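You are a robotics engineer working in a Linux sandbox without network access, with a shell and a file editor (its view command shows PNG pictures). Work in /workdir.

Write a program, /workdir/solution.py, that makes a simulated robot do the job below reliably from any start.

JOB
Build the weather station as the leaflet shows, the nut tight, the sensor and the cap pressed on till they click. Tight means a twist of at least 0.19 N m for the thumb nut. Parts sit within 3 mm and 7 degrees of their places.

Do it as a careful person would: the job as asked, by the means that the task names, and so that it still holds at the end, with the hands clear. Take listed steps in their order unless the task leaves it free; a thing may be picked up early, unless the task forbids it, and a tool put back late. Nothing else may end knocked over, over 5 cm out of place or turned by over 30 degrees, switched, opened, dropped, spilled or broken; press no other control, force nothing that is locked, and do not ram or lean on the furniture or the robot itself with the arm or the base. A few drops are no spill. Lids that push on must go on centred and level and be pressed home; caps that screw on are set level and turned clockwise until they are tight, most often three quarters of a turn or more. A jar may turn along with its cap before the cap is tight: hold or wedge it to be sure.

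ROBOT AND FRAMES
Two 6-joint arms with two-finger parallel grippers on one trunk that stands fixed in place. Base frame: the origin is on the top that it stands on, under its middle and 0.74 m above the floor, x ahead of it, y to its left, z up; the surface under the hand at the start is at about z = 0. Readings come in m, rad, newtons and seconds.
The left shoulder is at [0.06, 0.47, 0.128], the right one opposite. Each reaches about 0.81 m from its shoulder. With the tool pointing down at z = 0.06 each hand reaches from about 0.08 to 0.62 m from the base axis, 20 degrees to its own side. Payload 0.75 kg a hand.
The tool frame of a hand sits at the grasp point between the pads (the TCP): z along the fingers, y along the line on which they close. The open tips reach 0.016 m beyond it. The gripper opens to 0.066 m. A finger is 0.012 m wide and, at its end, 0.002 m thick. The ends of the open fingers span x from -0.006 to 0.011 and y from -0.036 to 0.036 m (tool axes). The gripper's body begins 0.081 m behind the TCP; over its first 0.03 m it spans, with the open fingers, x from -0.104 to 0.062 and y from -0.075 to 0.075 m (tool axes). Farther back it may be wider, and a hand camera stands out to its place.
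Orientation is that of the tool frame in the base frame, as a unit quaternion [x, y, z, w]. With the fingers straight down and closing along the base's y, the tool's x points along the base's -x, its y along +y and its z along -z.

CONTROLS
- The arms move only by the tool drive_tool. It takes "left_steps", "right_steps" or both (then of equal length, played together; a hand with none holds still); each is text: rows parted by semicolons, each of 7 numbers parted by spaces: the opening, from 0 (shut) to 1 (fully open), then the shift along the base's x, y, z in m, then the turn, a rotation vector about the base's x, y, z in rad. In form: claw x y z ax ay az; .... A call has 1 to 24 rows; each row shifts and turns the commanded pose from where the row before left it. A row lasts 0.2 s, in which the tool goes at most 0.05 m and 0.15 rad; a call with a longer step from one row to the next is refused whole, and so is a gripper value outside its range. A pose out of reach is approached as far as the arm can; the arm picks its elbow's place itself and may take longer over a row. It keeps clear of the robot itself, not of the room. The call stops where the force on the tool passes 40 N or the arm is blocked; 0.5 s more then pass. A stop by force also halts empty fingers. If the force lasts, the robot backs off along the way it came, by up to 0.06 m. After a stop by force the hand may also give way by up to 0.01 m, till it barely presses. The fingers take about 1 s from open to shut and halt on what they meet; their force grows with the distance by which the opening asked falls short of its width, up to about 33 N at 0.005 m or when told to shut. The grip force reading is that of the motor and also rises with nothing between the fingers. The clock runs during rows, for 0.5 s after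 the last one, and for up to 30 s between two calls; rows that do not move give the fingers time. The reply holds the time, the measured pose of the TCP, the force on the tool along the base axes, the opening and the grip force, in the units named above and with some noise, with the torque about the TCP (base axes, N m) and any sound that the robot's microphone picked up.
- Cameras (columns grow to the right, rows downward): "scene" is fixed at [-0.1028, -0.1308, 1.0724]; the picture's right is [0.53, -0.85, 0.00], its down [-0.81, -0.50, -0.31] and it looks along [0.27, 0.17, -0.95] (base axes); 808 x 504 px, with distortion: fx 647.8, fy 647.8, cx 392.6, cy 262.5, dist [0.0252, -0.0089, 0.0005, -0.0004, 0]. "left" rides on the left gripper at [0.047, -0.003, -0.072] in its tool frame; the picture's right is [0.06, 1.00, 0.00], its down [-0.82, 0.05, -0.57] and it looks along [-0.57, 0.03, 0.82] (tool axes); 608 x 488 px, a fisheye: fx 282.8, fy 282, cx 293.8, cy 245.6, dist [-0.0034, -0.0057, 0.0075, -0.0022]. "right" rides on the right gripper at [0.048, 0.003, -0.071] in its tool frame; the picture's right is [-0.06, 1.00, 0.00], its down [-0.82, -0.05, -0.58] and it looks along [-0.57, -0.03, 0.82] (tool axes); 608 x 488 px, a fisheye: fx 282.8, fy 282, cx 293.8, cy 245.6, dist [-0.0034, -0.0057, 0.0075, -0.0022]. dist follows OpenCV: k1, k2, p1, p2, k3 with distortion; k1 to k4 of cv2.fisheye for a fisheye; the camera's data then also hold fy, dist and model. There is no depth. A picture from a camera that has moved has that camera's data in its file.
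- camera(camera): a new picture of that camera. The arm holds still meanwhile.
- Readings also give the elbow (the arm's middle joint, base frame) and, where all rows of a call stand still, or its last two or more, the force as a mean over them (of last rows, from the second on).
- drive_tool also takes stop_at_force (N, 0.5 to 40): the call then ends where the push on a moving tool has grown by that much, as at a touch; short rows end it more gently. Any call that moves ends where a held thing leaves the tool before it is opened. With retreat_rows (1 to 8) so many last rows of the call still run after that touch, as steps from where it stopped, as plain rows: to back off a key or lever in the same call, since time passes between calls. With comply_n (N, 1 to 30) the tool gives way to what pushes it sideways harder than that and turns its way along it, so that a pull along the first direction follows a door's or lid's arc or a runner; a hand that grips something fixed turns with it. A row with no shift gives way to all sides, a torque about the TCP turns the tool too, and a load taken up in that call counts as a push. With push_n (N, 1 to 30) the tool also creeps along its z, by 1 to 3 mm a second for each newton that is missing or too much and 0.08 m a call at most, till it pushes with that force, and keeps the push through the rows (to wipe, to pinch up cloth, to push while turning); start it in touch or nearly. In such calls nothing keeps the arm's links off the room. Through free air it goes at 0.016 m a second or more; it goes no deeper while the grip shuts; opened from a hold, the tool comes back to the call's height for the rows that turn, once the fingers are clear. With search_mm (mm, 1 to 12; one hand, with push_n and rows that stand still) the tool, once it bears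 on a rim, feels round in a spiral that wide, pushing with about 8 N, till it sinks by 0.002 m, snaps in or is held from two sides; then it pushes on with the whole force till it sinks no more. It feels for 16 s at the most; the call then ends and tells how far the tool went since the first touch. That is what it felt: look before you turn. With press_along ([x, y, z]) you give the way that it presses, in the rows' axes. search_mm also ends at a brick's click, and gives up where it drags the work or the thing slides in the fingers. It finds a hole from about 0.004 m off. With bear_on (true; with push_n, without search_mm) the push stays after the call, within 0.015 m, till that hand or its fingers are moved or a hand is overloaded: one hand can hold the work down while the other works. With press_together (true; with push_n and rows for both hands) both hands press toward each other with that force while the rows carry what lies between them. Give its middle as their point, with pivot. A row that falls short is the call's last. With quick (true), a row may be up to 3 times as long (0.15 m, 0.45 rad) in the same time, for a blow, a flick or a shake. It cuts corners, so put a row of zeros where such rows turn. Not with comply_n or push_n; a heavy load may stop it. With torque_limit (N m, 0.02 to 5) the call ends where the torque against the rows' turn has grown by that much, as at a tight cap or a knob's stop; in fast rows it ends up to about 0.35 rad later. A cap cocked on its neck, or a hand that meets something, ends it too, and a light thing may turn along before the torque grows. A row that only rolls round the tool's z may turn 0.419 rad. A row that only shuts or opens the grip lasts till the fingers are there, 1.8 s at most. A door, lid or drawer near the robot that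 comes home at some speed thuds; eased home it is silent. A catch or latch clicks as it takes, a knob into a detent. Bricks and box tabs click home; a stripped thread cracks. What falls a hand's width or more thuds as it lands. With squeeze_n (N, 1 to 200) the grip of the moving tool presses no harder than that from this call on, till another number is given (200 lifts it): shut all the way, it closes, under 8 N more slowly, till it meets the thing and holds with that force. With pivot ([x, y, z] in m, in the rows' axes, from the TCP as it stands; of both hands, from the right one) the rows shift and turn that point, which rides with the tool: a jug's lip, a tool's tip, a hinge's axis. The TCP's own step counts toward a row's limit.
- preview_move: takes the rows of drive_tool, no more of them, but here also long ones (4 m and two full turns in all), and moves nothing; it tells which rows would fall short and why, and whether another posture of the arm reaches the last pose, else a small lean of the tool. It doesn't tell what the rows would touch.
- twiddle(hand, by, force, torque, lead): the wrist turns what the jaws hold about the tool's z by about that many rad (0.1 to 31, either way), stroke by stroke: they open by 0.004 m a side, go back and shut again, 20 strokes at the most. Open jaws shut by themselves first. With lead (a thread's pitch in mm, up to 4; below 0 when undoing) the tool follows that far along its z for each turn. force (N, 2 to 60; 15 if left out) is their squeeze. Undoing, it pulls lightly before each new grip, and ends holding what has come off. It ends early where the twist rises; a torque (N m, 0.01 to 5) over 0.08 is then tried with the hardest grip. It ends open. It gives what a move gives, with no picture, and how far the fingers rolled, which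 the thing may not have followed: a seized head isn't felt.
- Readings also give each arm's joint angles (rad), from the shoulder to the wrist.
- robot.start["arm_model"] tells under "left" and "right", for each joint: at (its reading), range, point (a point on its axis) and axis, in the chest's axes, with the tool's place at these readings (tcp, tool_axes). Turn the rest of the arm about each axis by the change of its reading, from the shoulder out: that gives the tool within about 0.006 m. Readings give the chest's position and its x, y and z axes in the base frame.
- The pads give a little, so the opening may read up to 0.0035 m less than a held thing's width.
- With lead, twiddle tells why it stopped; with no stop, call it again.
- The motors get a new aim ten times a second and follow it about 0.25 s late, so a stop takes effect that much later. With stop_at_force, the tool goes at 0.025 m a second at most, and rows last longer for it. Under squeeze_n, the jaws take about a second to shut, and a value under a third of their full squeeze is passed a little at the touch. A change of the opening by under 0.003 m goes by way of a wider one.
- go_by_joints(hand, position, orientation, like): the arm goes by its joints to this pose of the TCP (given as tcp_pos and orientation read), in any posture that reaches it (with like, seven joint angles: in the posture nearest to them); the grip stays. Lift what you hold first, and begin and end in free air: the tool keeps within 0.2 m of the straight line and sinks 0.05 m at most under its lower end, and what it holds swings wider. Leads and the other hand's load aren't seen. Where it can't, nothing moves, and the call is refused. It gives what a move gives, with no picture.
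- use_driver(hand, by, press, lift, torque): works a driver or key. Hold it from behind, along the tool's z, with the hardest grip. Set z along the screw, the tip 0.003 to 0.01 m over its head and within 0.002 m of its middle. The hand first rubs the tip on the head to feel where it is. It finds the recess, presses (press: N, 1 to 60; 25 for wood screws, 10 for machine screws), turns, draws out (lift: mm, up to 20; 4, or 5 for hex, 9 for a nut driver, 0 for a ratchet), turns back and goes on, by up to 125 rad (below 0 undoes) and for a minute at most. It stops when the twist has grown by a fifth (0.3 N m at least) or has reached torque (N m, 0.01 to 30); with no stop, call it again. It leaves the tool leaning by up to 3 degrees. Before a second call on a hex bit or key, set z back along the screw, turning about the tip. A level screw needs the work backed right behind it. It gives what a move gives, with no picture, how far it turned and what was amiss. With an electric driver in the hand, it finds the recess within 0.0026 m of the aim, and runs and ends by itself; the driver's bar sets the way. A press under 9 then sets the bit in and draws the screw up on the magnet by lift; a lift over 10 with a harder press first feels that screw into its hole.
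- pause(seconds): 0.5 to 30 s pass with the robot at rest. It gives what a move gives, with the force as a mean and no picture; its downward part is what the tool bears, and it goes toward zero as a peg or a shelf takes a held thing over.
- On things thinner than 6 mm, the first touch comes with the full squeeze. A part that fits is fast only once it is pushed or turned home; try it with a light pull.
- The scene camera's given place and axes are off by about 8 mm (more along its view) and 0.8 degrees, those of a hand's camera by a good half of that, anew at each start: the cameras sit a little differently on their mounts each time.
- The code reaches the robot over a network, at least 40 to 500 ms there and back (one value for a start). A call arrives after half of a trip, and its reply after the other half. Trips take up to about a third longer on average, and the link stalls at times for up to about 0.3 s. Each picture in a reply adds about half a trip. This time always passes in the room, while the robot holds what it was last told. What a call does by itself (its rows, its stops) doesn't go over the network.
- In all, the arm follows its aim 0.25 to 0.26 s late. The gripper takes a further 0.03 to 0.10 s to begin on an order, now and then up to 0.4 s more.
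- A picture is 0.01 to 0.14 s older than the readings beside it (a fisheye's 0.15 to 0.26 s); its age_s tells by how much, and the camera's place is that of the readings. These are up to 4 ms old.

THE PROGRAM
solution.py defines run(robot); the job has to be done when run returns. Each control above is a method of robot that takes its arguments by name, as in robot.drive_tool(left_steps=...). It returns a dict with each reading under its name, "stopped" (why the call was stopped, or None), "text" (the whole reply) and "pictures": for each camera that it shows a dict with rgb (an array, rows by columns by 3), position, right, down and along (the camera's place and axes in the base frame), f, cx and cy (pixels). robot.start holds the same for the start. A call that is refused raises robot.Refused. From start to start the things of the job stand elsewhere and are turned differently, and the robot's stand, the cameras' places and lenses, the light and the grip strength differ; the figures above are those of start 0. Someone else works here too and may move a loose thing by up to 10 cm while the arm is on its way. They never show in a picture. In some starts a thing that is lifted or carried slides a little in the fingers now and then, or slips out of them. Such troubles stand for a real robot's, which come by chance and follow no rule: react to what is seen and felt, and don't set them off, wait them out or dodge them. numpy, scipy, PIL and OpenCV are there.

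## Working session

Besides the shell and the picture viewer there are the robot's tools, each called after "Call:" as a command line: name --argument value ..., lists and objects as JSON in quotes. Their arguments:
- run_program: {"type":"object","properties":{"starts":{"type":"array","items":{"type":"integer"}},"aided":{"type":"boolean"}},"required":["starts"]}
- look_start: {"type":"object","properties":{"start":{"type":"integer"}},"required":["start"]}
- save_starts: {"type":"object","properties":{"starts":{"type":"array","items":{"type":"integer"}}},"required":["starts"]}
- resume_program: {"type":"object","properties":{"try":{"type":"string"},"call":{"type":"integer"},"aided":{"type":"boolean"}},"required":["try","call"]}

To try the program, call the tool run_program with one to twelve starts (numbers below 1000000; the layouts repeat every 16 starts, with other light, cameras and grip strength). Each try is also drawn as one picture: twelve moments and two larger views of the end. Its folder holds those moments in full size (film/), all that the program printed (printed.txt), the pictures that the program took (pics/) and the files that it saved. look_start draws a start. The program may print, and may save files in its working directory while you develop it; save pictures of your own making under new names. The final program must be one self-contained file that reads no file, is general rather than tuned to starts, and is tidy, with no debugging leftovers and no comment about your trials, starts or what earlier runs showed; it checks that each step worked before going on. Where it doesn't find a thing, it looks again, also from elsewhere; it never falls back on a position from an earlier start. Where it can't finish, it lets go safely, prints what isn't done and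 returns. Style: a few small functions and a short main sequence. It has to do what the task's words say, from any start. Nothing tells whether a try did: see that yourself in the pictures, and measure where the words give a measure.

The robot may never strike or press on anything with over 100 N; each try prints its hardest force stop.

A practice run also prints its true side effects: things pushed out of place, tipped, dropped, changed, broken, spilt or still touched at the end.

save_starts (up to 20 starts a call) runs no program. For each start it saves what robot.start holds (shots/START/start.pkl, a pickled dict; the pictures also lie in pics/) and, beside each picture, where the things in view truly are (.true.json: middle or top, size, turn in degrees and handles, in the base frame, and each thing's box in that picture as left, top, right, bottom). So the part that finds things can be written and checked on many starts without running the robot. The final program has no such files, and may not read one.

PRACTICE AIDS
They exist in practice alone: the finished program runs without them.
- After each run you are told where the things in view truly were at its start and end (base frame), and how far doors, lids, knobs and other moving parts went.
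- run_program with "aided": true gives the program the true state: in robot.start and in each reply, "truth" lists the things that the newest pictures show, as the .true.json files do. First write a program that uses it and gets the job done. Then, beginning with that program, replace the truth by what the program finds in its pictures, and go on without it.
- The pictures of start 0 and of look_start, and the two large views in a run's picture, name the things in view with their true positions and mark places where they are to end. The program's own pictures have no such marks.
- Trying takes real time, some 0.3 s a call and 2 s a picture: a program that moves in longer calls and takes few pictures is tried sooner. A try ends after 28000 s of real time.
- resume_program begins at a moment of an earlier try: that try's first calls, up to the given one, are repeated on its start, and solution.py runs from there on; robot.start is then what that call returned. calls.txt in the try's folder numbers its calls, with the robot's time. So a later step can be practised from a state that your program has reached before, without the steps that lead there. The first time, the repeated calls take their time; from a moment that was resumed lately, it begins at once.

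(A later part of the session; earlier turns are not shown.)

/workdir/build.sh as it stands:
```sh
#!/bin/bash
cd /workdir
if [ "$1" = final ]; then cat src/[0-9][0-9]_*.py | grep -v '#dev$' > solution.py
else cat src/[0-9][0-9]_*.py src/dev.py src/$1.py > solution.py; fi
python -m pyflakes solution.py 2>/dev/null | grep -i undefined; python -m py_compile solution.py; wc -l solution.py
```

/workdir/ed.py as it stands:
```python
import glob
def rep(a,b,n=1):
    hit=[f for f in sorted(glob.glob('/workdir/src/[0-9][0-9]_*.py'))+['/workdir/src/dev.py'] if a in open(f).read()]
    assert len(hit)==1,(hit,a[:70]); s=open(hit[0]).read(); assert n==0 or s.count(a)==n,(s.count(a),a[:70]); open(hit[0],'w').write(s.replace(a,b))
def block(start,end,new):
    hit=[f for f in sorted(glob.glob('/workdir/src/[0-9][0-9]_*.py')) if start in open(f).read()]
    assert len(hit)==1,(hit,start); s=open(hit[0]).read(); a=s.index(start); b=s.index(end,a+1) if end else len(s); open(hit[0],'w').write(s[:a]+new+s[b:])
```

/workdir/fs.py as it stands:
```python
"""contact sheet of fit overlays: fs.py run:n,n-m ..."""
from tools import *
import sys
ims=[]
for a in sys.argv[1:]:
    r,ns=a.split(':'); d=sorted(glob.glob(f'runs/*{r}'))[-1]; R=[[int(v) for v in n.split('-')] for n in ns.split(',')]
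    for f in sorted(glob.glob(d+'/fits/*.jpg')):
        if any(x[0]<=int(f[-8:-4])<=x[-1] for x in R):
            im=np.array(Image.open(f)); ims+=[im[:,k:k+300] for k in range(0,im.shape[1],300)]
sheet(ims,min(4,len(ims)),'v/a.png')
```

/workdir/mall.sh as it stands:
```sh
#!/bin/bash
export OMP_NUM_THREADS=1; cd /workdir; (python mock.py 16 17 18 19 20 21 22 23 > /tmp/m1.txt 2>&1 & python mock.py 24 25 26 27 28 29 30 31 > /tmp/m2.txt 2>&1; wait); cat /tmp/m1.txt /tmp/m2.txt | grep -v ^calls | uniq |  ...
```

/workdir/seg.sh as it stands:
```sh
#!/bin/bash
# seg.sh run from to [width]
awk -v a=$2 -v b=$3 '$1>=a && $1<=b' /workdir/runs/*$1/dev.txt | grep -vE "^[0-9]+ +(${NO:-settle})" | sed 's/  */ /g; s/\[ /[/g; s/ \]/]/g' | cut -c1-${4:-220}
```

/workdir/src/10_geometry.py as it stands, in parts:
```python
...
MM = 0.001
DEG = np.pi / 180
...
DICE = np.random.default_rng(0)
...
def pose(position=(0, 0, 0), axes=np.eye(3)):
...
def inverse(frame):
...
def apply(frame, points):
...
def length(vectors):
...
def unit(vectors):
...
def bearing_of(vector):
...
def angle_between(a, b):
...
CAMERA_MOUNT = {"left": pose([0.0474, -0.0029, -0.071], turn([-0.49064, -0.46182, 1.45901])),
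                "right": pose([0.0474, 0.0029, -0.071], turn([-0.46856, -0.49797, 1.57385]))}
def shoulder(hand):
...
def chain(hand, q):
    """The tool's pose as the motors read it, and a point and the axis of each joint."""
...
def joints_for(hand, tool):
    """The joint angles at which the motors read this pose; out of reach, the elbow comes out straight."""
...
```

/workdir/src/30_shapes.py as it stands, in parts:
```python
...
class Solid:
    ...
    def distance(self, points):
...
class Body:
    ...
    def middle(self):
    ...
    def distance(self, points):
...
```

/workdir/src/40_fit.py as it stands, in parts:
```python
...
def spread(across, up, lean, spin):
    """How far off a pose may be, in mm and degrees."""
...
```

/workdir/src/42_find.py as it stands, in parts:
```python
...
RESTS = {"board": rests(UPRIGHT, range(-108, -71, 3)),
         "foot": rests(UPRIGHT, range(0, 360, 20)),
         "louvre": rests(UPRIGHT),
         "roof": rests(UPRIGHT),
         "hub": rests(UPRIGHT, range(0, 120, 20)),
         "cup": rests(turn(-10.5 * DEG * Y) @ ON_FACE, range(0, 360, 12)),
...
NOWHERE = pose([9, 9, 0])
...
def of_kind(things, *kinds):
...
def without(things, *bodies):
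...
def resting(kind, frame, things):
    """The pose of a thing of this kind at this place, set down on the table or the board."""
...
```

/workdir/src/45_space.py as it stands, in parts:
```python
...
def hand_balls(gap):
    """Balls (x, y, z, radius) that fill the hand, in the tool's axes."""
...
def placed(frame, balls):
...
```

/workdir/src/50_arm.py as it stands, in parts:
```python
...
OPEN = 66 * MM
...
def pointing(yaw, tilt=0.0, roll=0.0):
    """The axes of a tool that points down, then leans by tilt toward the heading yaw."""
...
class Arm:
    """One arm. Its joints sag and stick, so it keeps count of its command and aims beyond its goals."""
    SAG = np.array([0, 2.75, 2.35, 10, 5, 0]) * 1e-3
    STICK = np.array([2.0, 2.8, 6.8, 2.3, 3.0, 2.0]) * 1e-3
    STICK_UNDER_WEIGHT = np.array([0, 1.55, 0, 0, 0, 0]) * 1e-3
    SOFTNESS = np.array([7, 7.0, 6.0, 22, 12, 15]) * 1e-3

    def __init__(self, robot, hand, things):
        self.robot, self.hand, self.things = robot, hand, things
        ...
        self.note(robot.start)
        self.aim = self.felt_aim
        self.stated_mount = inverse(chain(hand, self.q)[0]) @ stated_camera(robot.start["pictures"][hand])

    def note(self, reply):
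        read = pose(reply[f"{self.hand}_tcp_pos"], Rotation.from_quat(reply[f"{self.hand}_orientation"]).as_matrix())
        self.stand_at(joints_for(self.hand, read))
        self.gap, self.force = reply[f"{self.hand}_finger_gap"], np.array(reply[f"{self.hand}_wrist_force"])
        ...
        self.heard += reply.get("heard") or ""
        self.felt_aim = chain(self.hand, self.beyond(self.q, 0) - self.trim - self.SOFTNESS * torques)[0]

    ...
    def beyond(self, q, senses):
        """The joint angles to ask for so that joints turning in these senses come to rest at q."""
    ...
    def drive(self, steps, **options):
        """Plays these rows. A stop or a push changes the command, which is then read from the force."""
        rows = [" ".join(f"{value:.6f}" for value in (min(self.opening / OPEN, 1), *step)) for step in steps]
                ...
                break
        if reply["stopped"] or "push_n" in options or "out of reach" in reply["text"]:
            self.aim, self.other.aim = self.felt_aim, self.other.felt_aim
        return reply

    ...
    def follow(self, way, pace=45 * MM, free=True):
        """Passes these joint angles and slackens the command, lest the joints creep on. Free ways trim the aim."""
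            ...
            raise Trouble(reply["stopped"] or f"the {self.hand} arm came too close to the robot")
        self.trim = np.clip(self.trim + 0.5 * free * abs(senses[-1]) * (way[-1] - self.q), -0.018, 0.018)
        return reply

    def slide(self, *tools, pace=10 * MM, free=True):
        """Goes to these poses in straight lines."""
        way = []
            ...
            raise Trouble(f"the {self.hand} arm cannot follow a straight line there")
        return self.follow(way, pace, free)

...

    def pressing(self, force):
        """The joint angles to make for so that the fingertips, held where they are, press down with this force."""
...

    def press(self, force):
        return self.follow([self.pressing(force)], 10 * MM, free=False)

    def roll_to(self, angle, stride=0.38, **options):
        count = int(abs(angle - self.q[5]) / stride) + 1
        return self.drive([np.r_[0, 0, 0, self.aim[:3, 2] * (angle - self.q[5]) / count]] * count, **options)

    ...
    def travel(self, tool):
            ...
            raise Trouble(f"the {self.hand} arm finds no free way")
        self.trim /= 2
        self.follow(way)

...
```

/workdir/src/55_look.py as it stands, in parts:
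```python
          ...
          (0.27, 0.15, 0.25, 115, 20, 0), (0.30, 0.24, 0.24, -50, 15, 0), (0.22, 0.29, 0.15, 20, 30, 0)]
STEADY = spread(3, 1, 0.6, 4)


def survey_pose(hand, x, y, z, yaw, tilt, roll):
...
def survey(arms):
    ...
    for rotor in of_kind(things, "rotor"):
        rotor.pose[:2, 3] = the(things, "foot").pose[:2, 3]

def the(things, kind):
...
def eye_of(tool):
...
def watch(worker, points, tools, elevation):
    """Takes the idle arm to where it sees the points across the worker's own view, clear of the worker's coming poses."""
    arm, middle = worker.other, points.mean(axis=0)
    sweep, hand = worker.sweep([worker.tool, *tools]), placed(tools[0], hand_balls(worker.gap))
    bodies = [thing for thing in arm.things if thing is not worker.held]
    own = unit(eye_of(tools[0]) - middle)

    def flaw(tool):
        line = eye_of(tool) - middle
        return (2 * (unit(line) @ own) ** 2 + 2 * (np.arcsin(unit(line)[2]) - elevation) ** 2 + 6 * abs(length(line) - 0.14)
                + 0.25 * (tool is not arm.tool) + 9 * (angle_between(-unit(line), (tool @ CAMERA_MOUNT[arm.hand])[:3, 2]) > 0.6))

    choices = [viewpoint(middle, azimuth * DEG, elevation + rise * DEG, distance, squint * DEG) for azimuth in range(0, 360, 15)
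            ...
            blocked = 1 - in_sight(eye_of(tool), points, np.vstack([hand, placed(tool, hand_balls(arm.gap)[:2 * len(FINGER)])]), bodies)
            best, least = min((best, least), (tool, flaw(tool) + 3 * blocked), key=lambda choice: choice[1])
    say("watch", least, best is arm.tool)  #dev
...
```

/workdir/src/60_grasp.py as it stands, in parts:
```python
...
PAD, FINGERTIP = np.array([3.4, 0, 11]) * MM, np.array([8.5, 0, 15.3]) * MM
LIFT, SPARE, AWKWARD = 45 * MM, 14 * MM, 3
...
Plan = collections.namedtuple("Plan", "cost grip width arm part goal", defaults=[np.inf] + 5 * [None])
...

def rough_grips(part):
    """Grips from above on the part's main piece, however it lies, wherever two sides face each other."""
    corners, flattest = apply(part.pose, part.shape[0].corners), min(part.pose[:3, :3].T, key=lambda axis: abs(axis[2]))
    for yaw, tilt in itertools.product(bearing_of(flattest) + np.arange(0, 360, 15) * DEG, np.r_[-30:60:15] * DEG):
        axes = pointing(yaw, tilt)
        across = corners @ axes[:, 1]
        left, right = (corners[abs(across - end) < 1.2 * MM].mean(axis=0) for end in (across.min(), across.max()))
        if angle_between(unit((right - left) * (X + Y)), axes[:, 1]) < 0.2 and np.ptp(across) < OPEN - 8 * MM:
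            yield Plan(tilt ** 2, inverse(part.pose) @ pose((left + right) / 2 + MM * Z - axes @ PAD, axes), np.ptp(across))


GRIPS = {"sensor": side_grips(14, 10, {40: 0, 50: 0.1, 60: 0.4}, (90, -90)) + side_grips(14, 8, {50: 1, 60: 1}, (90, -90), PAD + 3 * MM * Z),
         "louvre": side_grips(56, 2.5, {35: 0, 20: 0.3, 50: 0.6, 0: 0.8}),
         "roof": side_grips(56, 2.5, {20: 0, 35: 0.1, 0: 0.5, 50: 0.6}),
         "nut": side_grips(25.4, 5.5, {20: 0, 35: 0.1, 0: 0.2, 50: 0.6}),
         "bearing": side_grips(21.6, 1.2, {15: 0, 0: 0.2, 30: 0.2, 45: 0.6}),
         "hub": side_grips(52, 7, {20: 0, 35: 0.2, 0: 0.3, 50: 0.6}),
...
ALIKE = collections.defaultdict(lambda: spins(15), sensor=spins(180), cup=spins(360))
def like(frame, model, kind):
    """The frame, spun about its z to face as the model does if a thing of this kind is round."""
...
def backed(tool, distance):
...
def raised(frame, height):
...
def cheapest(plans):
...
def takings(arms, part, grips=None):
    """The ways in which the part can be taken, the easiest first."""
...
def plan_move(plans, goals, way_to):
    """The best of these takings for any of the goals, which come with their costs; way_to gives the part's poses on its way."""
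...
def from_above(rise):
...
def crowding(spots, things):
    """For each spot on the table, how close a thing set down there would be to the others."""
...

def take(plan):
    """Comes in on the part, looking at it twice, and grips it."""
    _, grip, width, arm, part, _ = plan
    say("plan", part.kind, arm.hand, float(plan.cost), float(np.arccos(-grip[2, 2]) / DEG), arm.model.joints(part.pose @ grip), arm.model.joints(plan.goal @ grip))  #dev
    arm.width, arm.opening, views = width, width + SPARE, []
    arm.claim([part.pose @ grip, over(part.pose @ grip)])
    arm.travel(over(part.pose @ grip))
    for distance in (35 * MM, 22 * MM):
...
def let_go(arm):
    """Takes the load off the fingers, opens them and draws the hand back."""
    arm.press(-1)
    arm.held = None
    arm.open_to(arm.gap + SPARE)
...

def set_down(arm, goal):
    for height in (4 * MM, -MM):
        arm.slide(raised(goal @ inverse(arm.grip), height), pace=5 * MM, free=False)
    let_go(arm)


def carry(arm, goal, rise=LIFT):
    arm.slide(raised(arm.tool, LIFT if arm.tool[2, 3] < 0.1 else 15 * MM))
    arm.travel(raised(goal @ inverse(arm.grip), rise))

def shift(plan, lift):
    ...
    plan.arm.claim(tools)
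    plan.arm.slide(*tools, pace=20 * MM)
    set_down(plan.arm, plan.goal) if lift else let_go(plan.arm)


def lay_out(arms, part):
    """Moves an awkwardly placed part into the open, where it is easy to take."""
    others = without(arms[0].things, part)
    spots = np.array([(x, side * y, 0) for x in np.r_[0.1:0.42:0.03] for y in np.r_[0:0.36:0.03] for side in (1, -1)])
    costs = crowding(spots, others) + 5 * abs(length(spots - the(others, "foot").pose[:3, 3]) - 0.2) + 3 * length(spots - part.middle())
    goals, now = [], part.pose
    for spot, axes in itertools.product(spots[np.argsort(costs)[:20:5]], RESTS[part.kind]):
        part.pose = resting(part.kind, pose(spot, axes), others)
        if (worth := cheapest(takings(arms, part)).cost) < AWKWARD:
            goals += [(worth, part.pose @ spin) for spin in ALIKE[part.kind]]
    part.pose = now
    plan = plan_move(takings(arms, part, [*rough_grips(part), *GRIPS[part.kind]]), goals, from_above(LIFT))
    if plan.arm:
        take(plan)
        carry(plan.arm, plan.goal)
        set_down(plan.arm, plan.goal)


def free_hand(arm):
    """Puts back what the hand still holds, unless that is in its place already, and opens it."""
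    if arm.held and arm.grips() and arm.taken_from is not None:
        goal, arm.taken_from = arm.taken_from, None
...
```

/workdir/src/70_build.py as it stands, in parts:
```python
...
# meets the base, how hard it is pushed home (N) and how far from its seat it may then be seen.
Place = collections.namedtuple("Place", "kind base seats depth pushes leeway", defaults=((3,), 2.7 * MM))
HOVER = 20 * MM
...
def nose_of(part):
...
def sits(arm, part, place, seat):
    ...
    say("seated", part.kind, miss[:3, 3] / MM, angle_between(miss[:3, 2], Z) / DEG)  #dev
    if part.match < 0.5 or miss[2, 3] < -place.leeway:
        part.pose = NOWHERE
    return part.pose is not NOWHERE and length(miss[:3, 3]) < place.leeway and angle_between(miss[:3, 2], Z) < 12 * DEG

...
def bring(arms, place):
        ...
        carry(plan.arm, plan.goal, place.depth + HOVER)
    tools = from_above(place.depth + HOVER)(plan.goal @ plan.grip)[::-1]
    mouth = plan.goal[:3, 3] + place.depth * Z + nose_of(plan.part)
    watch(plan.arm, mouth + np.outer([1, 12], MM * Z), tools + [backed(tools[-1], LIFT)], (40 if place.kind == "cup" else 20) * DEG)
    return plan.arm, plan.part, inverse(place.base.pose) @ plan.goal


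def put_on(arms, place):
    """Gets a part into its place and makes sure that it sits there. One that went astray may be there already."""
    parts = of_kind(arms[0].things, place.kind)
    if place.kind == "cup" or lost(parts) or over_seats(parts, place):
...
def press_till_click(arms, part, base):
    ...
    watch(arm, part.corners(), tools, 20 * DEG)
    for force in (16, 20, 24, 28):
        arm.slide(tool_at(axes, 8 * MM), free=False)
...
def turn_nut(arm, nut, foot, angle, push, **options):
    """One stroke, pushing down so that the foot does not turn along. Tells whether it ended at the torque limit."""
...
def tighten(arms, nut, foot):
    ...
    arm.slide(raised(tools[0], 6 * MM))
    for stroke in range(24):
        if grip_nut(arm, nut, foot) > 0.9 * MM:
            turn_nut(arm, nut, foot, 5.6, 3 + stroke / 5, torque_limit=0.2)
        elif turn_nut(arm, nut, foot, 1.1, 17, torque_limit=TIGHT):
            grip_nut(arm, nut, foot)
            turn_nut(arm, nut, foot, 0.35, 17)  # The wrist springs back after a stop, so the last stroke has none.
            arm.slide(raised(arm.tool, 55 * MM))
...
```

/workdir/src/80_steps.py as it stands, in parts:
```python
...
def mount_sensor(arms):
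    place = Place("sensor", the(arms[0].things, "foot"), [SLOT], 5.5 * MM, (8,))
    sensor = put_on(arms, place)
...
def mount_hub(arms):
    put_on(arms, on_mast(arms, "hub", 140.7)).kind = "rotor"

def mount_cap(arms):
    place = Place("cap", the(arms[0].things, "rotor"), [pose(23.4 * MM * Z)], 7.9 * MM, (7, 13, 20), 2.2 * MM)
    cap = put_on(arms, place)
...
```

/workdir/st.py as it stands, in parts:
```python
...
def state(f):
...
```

```bash
cd /workdir && cp -r src src_bak2 && python - <<'E'
from ed import *
rep('SOFTNESS = np.array([7, 7.0, 6.0, 22, 12, 15]) * 1e-3','SOFTNESS = np.array([5, 4.2, 4.2, 15, 10, 50]) * 1e-3')
rep('''        self.aim = self.felt_aim
        self.stated''','''        self.aim = chain(hand, self.felt)[0]
        self.stated''')
rep('''        self.felt_aim = chain(self.hand, self.beyond(self.q, 0) - self.trim - self.SOFTNESS * torques)[0]''','''        self.felt = self.beyond(self.q, 0) - self.trim - self.SOFTNESS * torques''')
rep('''    def note(self, reply):
''','''    def note(self, reply):
        """Takes in the readings. The joints' torques tell what angles the motors are asked for: felt."""
''')
rep('''A stop or a push changes the command, which is then read from the force.''','''A stop changes the commands of both arms.''')
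rep('''        if reply["stopped"] or "push_n" in options or "out of reach" in reply["text"]:
            self.aim, self.other.aim = self.felt_aim, self.other.felt_aim
''','''        if reply["stopped"] or "out of reach" in reply["text"]:
            for arm in (self, self.other):
                arm.aim, arm.trim = chain(arm.hand, arm.felt)[0], np.zeros(6)
''')
rep('''        self.trim = np.clip(self.trim + 0.5 * free * abs(senses[-1]) * (way[-1] - self.q), -0.018, 0.018)
        return reply
''','''        drift = joints_for(self.hand, self.aim) - self.felt
        self.trim = np.clip(self.trim + 0.5 * free * abs(senses[-1]) * (way[-1] - self.q), drift - 0.006, drift + 0.006)
''')
rep('        return self.follow(way, pace, free)','        self.follow(way, pace, free)')
rep('        return self.follow([self.pressing(force)], 10 * MM, free=False)','        self.follow([self.pressing(force)], 10 * MM, free=False)')
block('    def pressing(self','    def roll_to','''    def press(self, force):
        """Has the fingertips, held up where they are, press down with this force."""
        _, points, axes = chain(self.hand, self.q)
        self.follow([self.q - force * self.SOFTNESS * np.cross(axes, apply(self.tool, PAD) - points)[:, 2]], 10 * MM, free=False)

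''')
rep('        self.trim /= 2\n','')
rep('''    arm.press(-1)
    arm.held = None''','''    arm.press(0)
    arm.held = None''')
rep('defaults=((3,), 2.7 * MM)','defaults=((4,), 2.7 * MM)')
rep('for force in (16, 20, 24, 28):','for force in (15, 22, 28, 33):')
rep('turn_nut(arm, nut, foot, 5.6, 3 + stroke / 5','turn_nut(arm, nut, foot, 5.6, 5 + stroke / 4')
rep('1.1, 17, torque','1.1, 25, torque'); rep('0.35, 17)','0.35, 25)'); rep('for stroke in range(24)','for stroke in range(36)')
rep('5.5 * MM, (8,))','5.5 * MM, (10,))'); rep('(7, 13, 20), 2.2','(10, 18, 28), 2.2')
rep('''    if part.match < 0.5 or miss[2, 3] < -place.leeway:
        part.pose = NOWHERE
    return part.pose is not NOWHERE and length(miss[:3, 3]) < place.leeway and angle_between(miss[:3, 2], Z) < 12 * DEG''','''    if part.match < 0.5 or miss[2, 3] < -place.leeway - 2 * MM:
        part.pose = NOWHERE
    return part.pose is not NOWHERE and max(length(miss[:2, 3]), miss[2, 3]) < place.leeway and angle_between(miss[:3, 2], Z) < 12 * DEG''')
rep('''    take(plan)
    if not stuck:
        carry(plan.arm, plan.goal, place.depth + HOVER)
    tools = from_above(place.depth + HOVER)(plan.goal @ plan.grip)[::-1]
    mouth = plan.goal[:3, 3] + place.depth * Z + nose_of(plan.part)
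    watch(plan.arm, mouth + np.outer([1, 12], MM * Z), tools + [backed(tools[-1], LIFT)], (40 if place.kind == "cup" else 20) * DEG)
''','''    tools = from_above(place.depth + HOVER)(plan.goal @ plan.grip)[::-1]
    mouth = plan.goal[:3, 3] + place.depth * Z + nose_of(plan.part) + np.outer([1, 12], MM * Z)
    look_on = functools.partial(watch, plan.arm, mouth, tools + [backed(tools[-1], LIFT)], (40 if place.kind == "cup" else 20) * DEG)
    take(plan)
    look_on()
    if not stuck:
        carry(plan.arm, plan.goal, place.depth + HOVER)
        look_on()
''')
E
./seg.sh 030_start33 326 336; python fs.py 030_start33:336,470 030_start37:461,762; cat > q9.py <<'E'
from st import *
arms=state(sorted(glob.glob('/tmp/sm/28/state_t*.pkl'))[0]); 
for part in of_kind(arms[0].things,'cup'):
    print(part.middle()/MM); T=takings(arms,part,[*rough_grips(part),*GRIPS[part.kind]]); print(len(T))
E
python q9.py; ls /tmp/sm/28
```

```text
326 dip 22.32 [0.86 0.04 21.02] [2.1 -4.3 -1.]
327 dip 10.16 [1.77 1.13 11.09] [2.5 -4.7 0.8]
328 dip -2.00 [1.29 0.22 -1.02] [-1.9 1.8 -2.8]
330 fit observe roof 0.81/578 d[-0. 0. 0. -0. 0.1 -0.8] foot 0.75/1536 d[-0.4 0. -0.6 0.1 0.2 -1.1] rel [0.5 0.1 107.4] [-0.4 -0.1] 2
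336 fit observe foot 0.78/1225 d[0.3 -0.5 0.1 -0.2 -0.1 -0.]
336 fit sits roof 0.79/468 d[0.6 -1.6 -1.8 0.4 0.2 1.] foot 0.77/1259 d[-0.1 0.1 0.4 0. 0. -0.4] rel [1.4 1. 105.9] [0.3 0.3] 4
336 seated roof [1.39 1.01 -2.28] 0.43
336 TROUBLE the roof does not sit in its place ['succeeds', 'stack', 'put_on']
[ 161.26 -368.63    6.48]
20
[538.65 -60.8    7.5 ]
10
dev.txt
fits
log.pkl
state_0.pkl
state_1.pkl
state_10.pkl
state_11.pkl
state_12.pkl
state_2.pkl
state_3.pkl
state_4.pkl
state_5.pkl
state_6.pkl
state_7.pkl
state_8.pkl
state_9.pkl
state_foot.pkl
state_handy0.pkl
state_handy11.pkl
state_over.pkl
state_slot.pkl
state_t429.pkl
state_t476.pkl
state_t488.pkl
state_t494.pkl
state_t495.pkl
state_t544.pkl
state_t556.pkl
state_t561.pkl
state_t566.pkl
state_t613.pkl
state_t627.pkl
state_t629.pkl
state_t636.pkl
state_t682.pkl
state_t695.pkl
state_t696.pkl
state_t705.pkl
state_t750.pkl
state_t762.pkl
state_t766.pkl
state_t775.pkl
state_t817.pkl
state_t833.pkl
state_t835.pkl
state_thread.pkl
```

View /workdir/v/a.png

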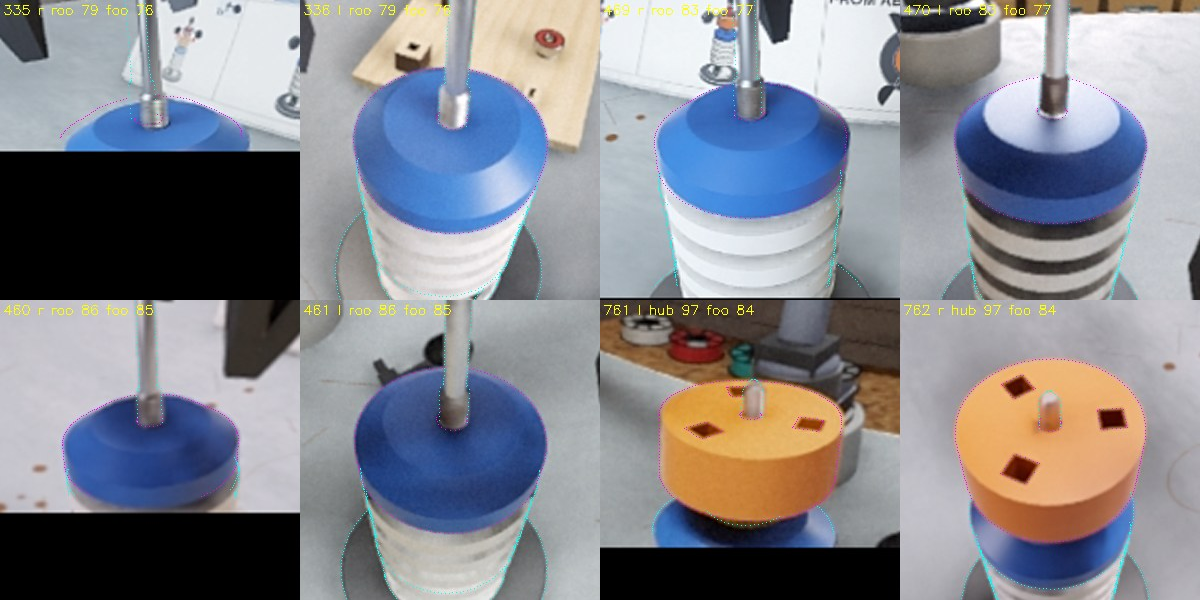

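```bash
cd /workdir && python - <<'E'
from ed import *
rep('''        line = eye_of(tool) - middle
        return (2 * (unit(line) @ own) ** 2 + 2 * (np.arcsin(unit(line)[2]) - elevation) ** 2 + 6 * abs(length(line) - 0.14)
                + 0.25 * (tool is not arm.tool) + 9 * (angle_between(-unit(line), (tool @ CAMERA_MOUNT[arm.hand])[:3, 2]) > 0.6))
''','''        line, sights = eye_of(tool) - middle, unit(apply(inverse(tool @ CAMERA_MOUNT[arm.hand]), scene))
        return (2 * (unit(line) @ own) ** 2 + 2 * (np.arcsin(unit(line)[2]) - elevation) ** 2 + 6 * abs(length(line) - 0.14)
                + 0.25 * (tool is not arm.tool) + 5 * max(np.arccos(sights[:, 2].min()) - 0.6, 0))
''')
rep('''    own = unit(eye_of(tools[0]) - middle)
''','''    own, scene = unit(eye_of(tools[0]) - middle), np.vstack([middle, points])
''')
E
cat > q9.py <<'E'
from st import *
arms=state('/tmp/sm/28/state_t835.pkl'); part=the(arms[0].things,'cup'); others=without(arms[0].things,part)
T=takings(arms,part,[*rough_grips(part),*GRIPS[part.kind]]); print(part.middle(),bearing_of(part.pose[:3,0])/DEG,[(round(t.cost,1),round(bearing_of((part.pose@t.grip)[:3,2])/DEG)) for t in T])
spots = np.array([(x, side * y, 0) for x in np.r_[0.1:0.42:0.03] for y in np.r_[0:0.36:0.03] for side in (1, -1)])
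costs = crowding(spots, others) + 5 * abs(length(spots - the(others, "foot").pose[:3, 3]) - 0.2) + 3 * length(spots - part.middle())
print(spots[np.argsort(costs)[:20:5]],np.sort(costs)[:20:5],the(others,'foot').pose[:3,3],the(others,'board').pose[:3,3])
E
python q9.py
```

```text
[ 0.54 -0.06  0.01] 65.82276718488579 [(np.float64(0.3), 66), (np.float64(0.3), 81), (np.float64(0.6), 81), (np.float64(0.7), 66), (np.float64(0.8), 96), (np.float64(0.9), 96), (np.float64(1.3), 51), (np.float64(1.4), 66), (np.float64(2.4), 51), (np.float64(3.7), 36)]
[[0.31 0.27 0.  ]
 [0.25 0.3  0.  ]
 [0.28 0.33 0.  ]
 [0.13 0.24 0.  ]] [1.25 1.42 1.62 1.66] [0.22 0.09 0.  ] [ 0.24 -0.13 -0.  ]
```

```bash
cd /workdir && python - <<'E'
from ed import *
rep('''    own, scene = unit(eye_of(tools[0]) - middle), np.vstack([middle, points])
''','''    own = unit(eye_of(tools[0]) - middle)
''')
rep('CAMERA_MOUNT[arm.hand]), scene))','CAMERA_MOUNT[arm.hand]), points))')
rep('arm, middle = worker.other, points.mean(axis=0)','arm, middle = worker.other, np.median(points, axis=0)')
rep('''    mouth = plan.goal[:3, 3] + place.depth * Z + nose_of(plan.part) + np.outer([1, 12], MM * Z)
    look_on = functools.partial(watch, plan.arm, mouth,''','''    points = plan.goal[:3, 3] + nose_of(plan.part) + np.outer([0, place.depth + MM, place.depth + 12 * MM], Z)
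    look_on = functools.partial(watch, plan.arm, points,''')
rep('flaw(tool) + 3 * blocked','flaw(tool) + 4 * blocked')
rep('''        rotor.pose[:2, 3] = the(things, "foot").pose[:2, 3]''','''        rotor.pose = like(raised(the(things, "foot").pose, HUB_SEAT * MM), rotor.pose, "rotor")''')
rep('''STEADY = spread(3, 1, 0.6, 4)
''','''STEADY = spread(3, 1, 0.6, 4)
HUB_SEAT = 140.7
''')
rep('"hub", 140.7)','"hub", HUB_SEAT)')
block('def rough_grips','GRIPS = {','''def rough_grips(part):
    """Grips from above on the part's main piece, however it lies, wherever two sides face each other."""
    corners, flattest = apply(part.pose, part.shape[0].corners), min(part.pose[:3, :3].T, key=lambda axis: abs(axis[2]))
    for yaw, tilt in itertools.product(bearing_of(flattest) + np.arange(0, 360, 15) * DEG, np.r_[-30:60:15] * DEG):
        axes = pointing(yaw, tilt)
        across = corners @ axes[:, 1]
        left, right = (corners[abs(across - end) < 1.2 * MM].mean(axis=0) for end in (across.min(), across.max()))
        grip, width = inverse(part.pose) @ pose((left + right) / 2 + MM * Z - axes @ PAD, axes), np.ptp(across)
        balls = placed(grip, hand_balls(width + SPARE / 2))
        clear = all(np.all(solid.distance(balls[:, :3]) > balls[:, 3]) for solid in part.shape[1:] if solid.bulky)
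        if clear and angle_between(unit((right - left) * (X + Y)), axes[:, 1]) < 0.2 and width < OPEN - 8 * MM:
            yield Plan(tilt ** 2, grip, width)


''')
block('def set_down','def carry','''def set_down(arm, goal):
    part = arm.held
    for height in (4 * MM, -MM):
        arm.slide(raised(goal @ inverse(arm.grip), height), pace=5 * MM, free=False)
    let_go(arm)
    part.pose = goal


''')
rep('''    plan.arm.slide(*tools, pace=20 * MM)
    set_down(plan.arm, plan.goal) if lift else let_go(plan.arm)
''','''    plan.arm.slide(*tools, pace=20 * MM, free=lift > 0)
    set_down(plan.arm, plan.goal) if lift else let_go(plan.arm)
    plan.part.pose = plan.goal
''')
block('def lay_out','def free_hand','''def lay_out(arms, part):
    """Moves an awkwardly placed part into the open, where it is easy to take."""
    others, plans = without(arms[0].things, part), takings(arms, part, [*rough_grips(part), *GRIPS[part.kind]])
    spots = np.array([(x, side * y, 0) for x in np.r_[0.1:0.46:0.03] for y in np.r_[0:0.4:0.03] for side in (1, -1)])
    costs = crowding(spots, others) + 5 * abs(length(spots - the(others, "foot").pose[:3, 3]) - 0.2) + 3 * length(spots - part.middle())
    for plan in plans[:1]:
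        costs += 20 * np.maximum(length(spots - shoulder(plan.arm.hand)) - 0.52, 0) + plan.arm.whim * DICE.random(len(spots))
    goals, now = [], part.pose
    for spot, axes in itertools.product(spots[np.argsort(costs)[:20:5]], RESTS[part.kind]):
        part.pose = resting(part.kind, pose(spot, axes), others)
        if (worth := cheapest(takings(arms, part)).cost) < AWKWARD:
            goals += [(worth, part.pose @ spin) for spin in ALIKE[part.kind]]
    part.pose = now
    plan = plan_move(plans, goals, from_above(LIFT))
    if plan.arm:
        take(plan)
        carry(plan.arm, plan.goal)
        set_down(plan.arm, plan.goal)


''')
E
./build.sh f; rm -rf /tmp/sm; ./mall.sh
```

```text
1787 solution.py
-- 16 foo r 2.9, sen r 0.6, lou l 0.3, lou l 0.0, lou l 0.1, lou l 1.3, roo l 0.3, nut r 0.0, bea r 0.0, hub r 0.0, cap l 0.0, cup r 2.8, cup r 3.4, cup r 0.2, rot r 1.8, cup r 1.2, left 0 cpu=30
-- 17 foo l 6.5, sen r 0.6, lou l 0.3, lou l 0.0, lou l 0.0, lou l 0.0, roo l 0.2, nut r 0.0, bea r 0.0, hub r 0.0, cap l 0.0, cup r 1.2, rot l 4.8, cup r 4.6, cup l 0.5, cup l 1.2, left 0 cpu=62
-- 18 foo l 2.2, sen r 1.0, lou l 0.3, lou r 0.0, lou l 0.0, lou l 0.4, roo r 0.6, nut r 0.0, bea r 0.2, hub r 0.0, cap r 0.3, cup r 2.2, rot l 2.1, cup r 1.9, cup r 0.2, rot l 1.6, cup r 1.2, left 0 cpu=94
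-- 19 foo r 4.7, sen l 0.2, lou l 0.3, lou l 0.0, lou l 0.2, lou l 0.6, roo l 0.0, nut r 0.0, bea r 0.0, hub r 0.0, cap r 0.0, cup r 1.3, rot r 1.8, cup r 1.5, rot r 3.5, cup r 3.0, left 0 cpu=120
-- 20 sen r 0.0, foo l 0.7, sen r 0.3, lou l 0.3, lou l 0.0, lou l 0.1, lou l 0.3, roo l 0.3, nut r 0.0, bea r 0.0, hub r 0.0, cap l 0.0, cup l 1.2, rot l 1.9, cup r 1.8, cup l 1.4, cup l 1.2, left 0 cpu=151
-- 21 foo l 2.1, sen l 0.0, sen l 0.1, lou l 0.3, lou l 0.1, lou l 0.4, lou r 1.0, roo l 1.3, nut l 0.0, bea l 0.0, hub r 0.1, cap r 0.3, cup r 1.4, cup l 2.5, rot l 2.7, cup r 2.4, left 0 cpu=179
-- 22 foo l 2.2, sen r 0.5, lou l 0.3, lou l 0.0, lou l 0.0, lou l 0.1, roo l 0.2, nut r 0.0, bea l 0.0, hub r 0.0, cap l 0.0, cup r 1.3, rot l 1.4, cup r 1.2, rot l 1.6, cup r 1.2, left 0 cpu=208
-- 23 foo r 2.9, sen r 1.0, lou l 0.3, lou l 0.0, lou l 0.0, lou l 0.0, roo l 0.0, nut r 0.0, bea r 0.0, hub r 0.3, cap r 0.0, cup r 1.8, cup l 2.2, rot l 3.9, cup r 3.6, left 0 cpu=236
-- 24 foo r 3.5, sen r 2.6, lou l 0.3, lou l 0.0, lou l 0.0, lou l 0.0, roo l 0.2, nut r 0.0, bea r 0.0, hub r 0.0, cap r 2.6, cap r 0.0, cup r 1.2, cup l 1.2, cup r 0.3, rot r 1.6, cup r 1.2, left 0 cpu=38
-- 25 sen r 5.8, foo r 3.8, sen r 1.7, lou r 0.3, lou l 0.0, lou l 0.2, lou l 7.4, lou l 0.0, roo l 0.2, nut r 0.0, bea r 0.0, hub r 0.0, cap r 0.0, cup r 1.9, cup l 2.6, cup r 4.7, left 0 cpu=71
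-- 26 sen r 0.6, lou l 0.3, lou l 0.0, lou l 0.0, lou l 0.1, roo l 0.0, nut r 0.0, bea r 0.0, hub r 0.0, cap r 0.0, rot l 3.7, cup r 3.6, rot l 3.8, cup r 3.8, cup r 0.2, rot l 1.7, cup r 1.2, left 0 cpu=100
-- 27 foo l 3.9, sen l 0.5, lou l 0.3, lou l 0.0, lou l 0.0, lou l 1.1, roo l 1.2, nut r 0.0, bea r 0.0, hub r 0.0, cap r 0.0, cup r 1.2, cup l 1.2, rot l 1.6, cup r 1.2, left 0 cpu=126
-- 28 foo l 3.2, sen r 0.9, lou l 0.3, lou l 0.0, lou r 0.0, lou l 0.0, roo l 0.0, nut r 0.1, bea l 0.0, hub r 0.2, cap l 0.0, cup r 1.2, cup r 0.5, rot l 1.5, cup r 1.2, cup r 0.5, rot l 1.6, cup r 1.2, left 0 cpu=159
-- 29 sen l 0.6, lou l 0.3, lou r 0.2, lou l 0.4, lou l 0.8, roo l 0.3, nut r 0.2, bea l 0.0, hub r 0.2, cap l 0.0, cup r 1.5, rot l 2.2, cup l 2.1, rot l 3.1, cup r 2.9, left 0 cpu=186
-- 30 foo l 4.6, sen r 0.1, lou l 0.3, lou l 0.0, lou l 0.0, lou l 0.2, roo l 0.9, nut r 0.1, bea l 0.0, hub l 0.0, cap l 0.0, rot l 1.5, cup r 1.5, cup l 4.7, rot l 3.4, cup r 3.3, left 0 cpu=214
-- 31 sen r 0.0, sen r 0.1, lou l 0.3, lou l 0.1, lou l 0.2, lou l 0.4, roo l 1.8, nut r 0.0, bea r 0.0, hub r 2.3, cap l 0.0, cup r 1.9, rot l 1.8, cup r 1.6, rot l 4.1, cup r 3.9, left 0 cpu=242
```

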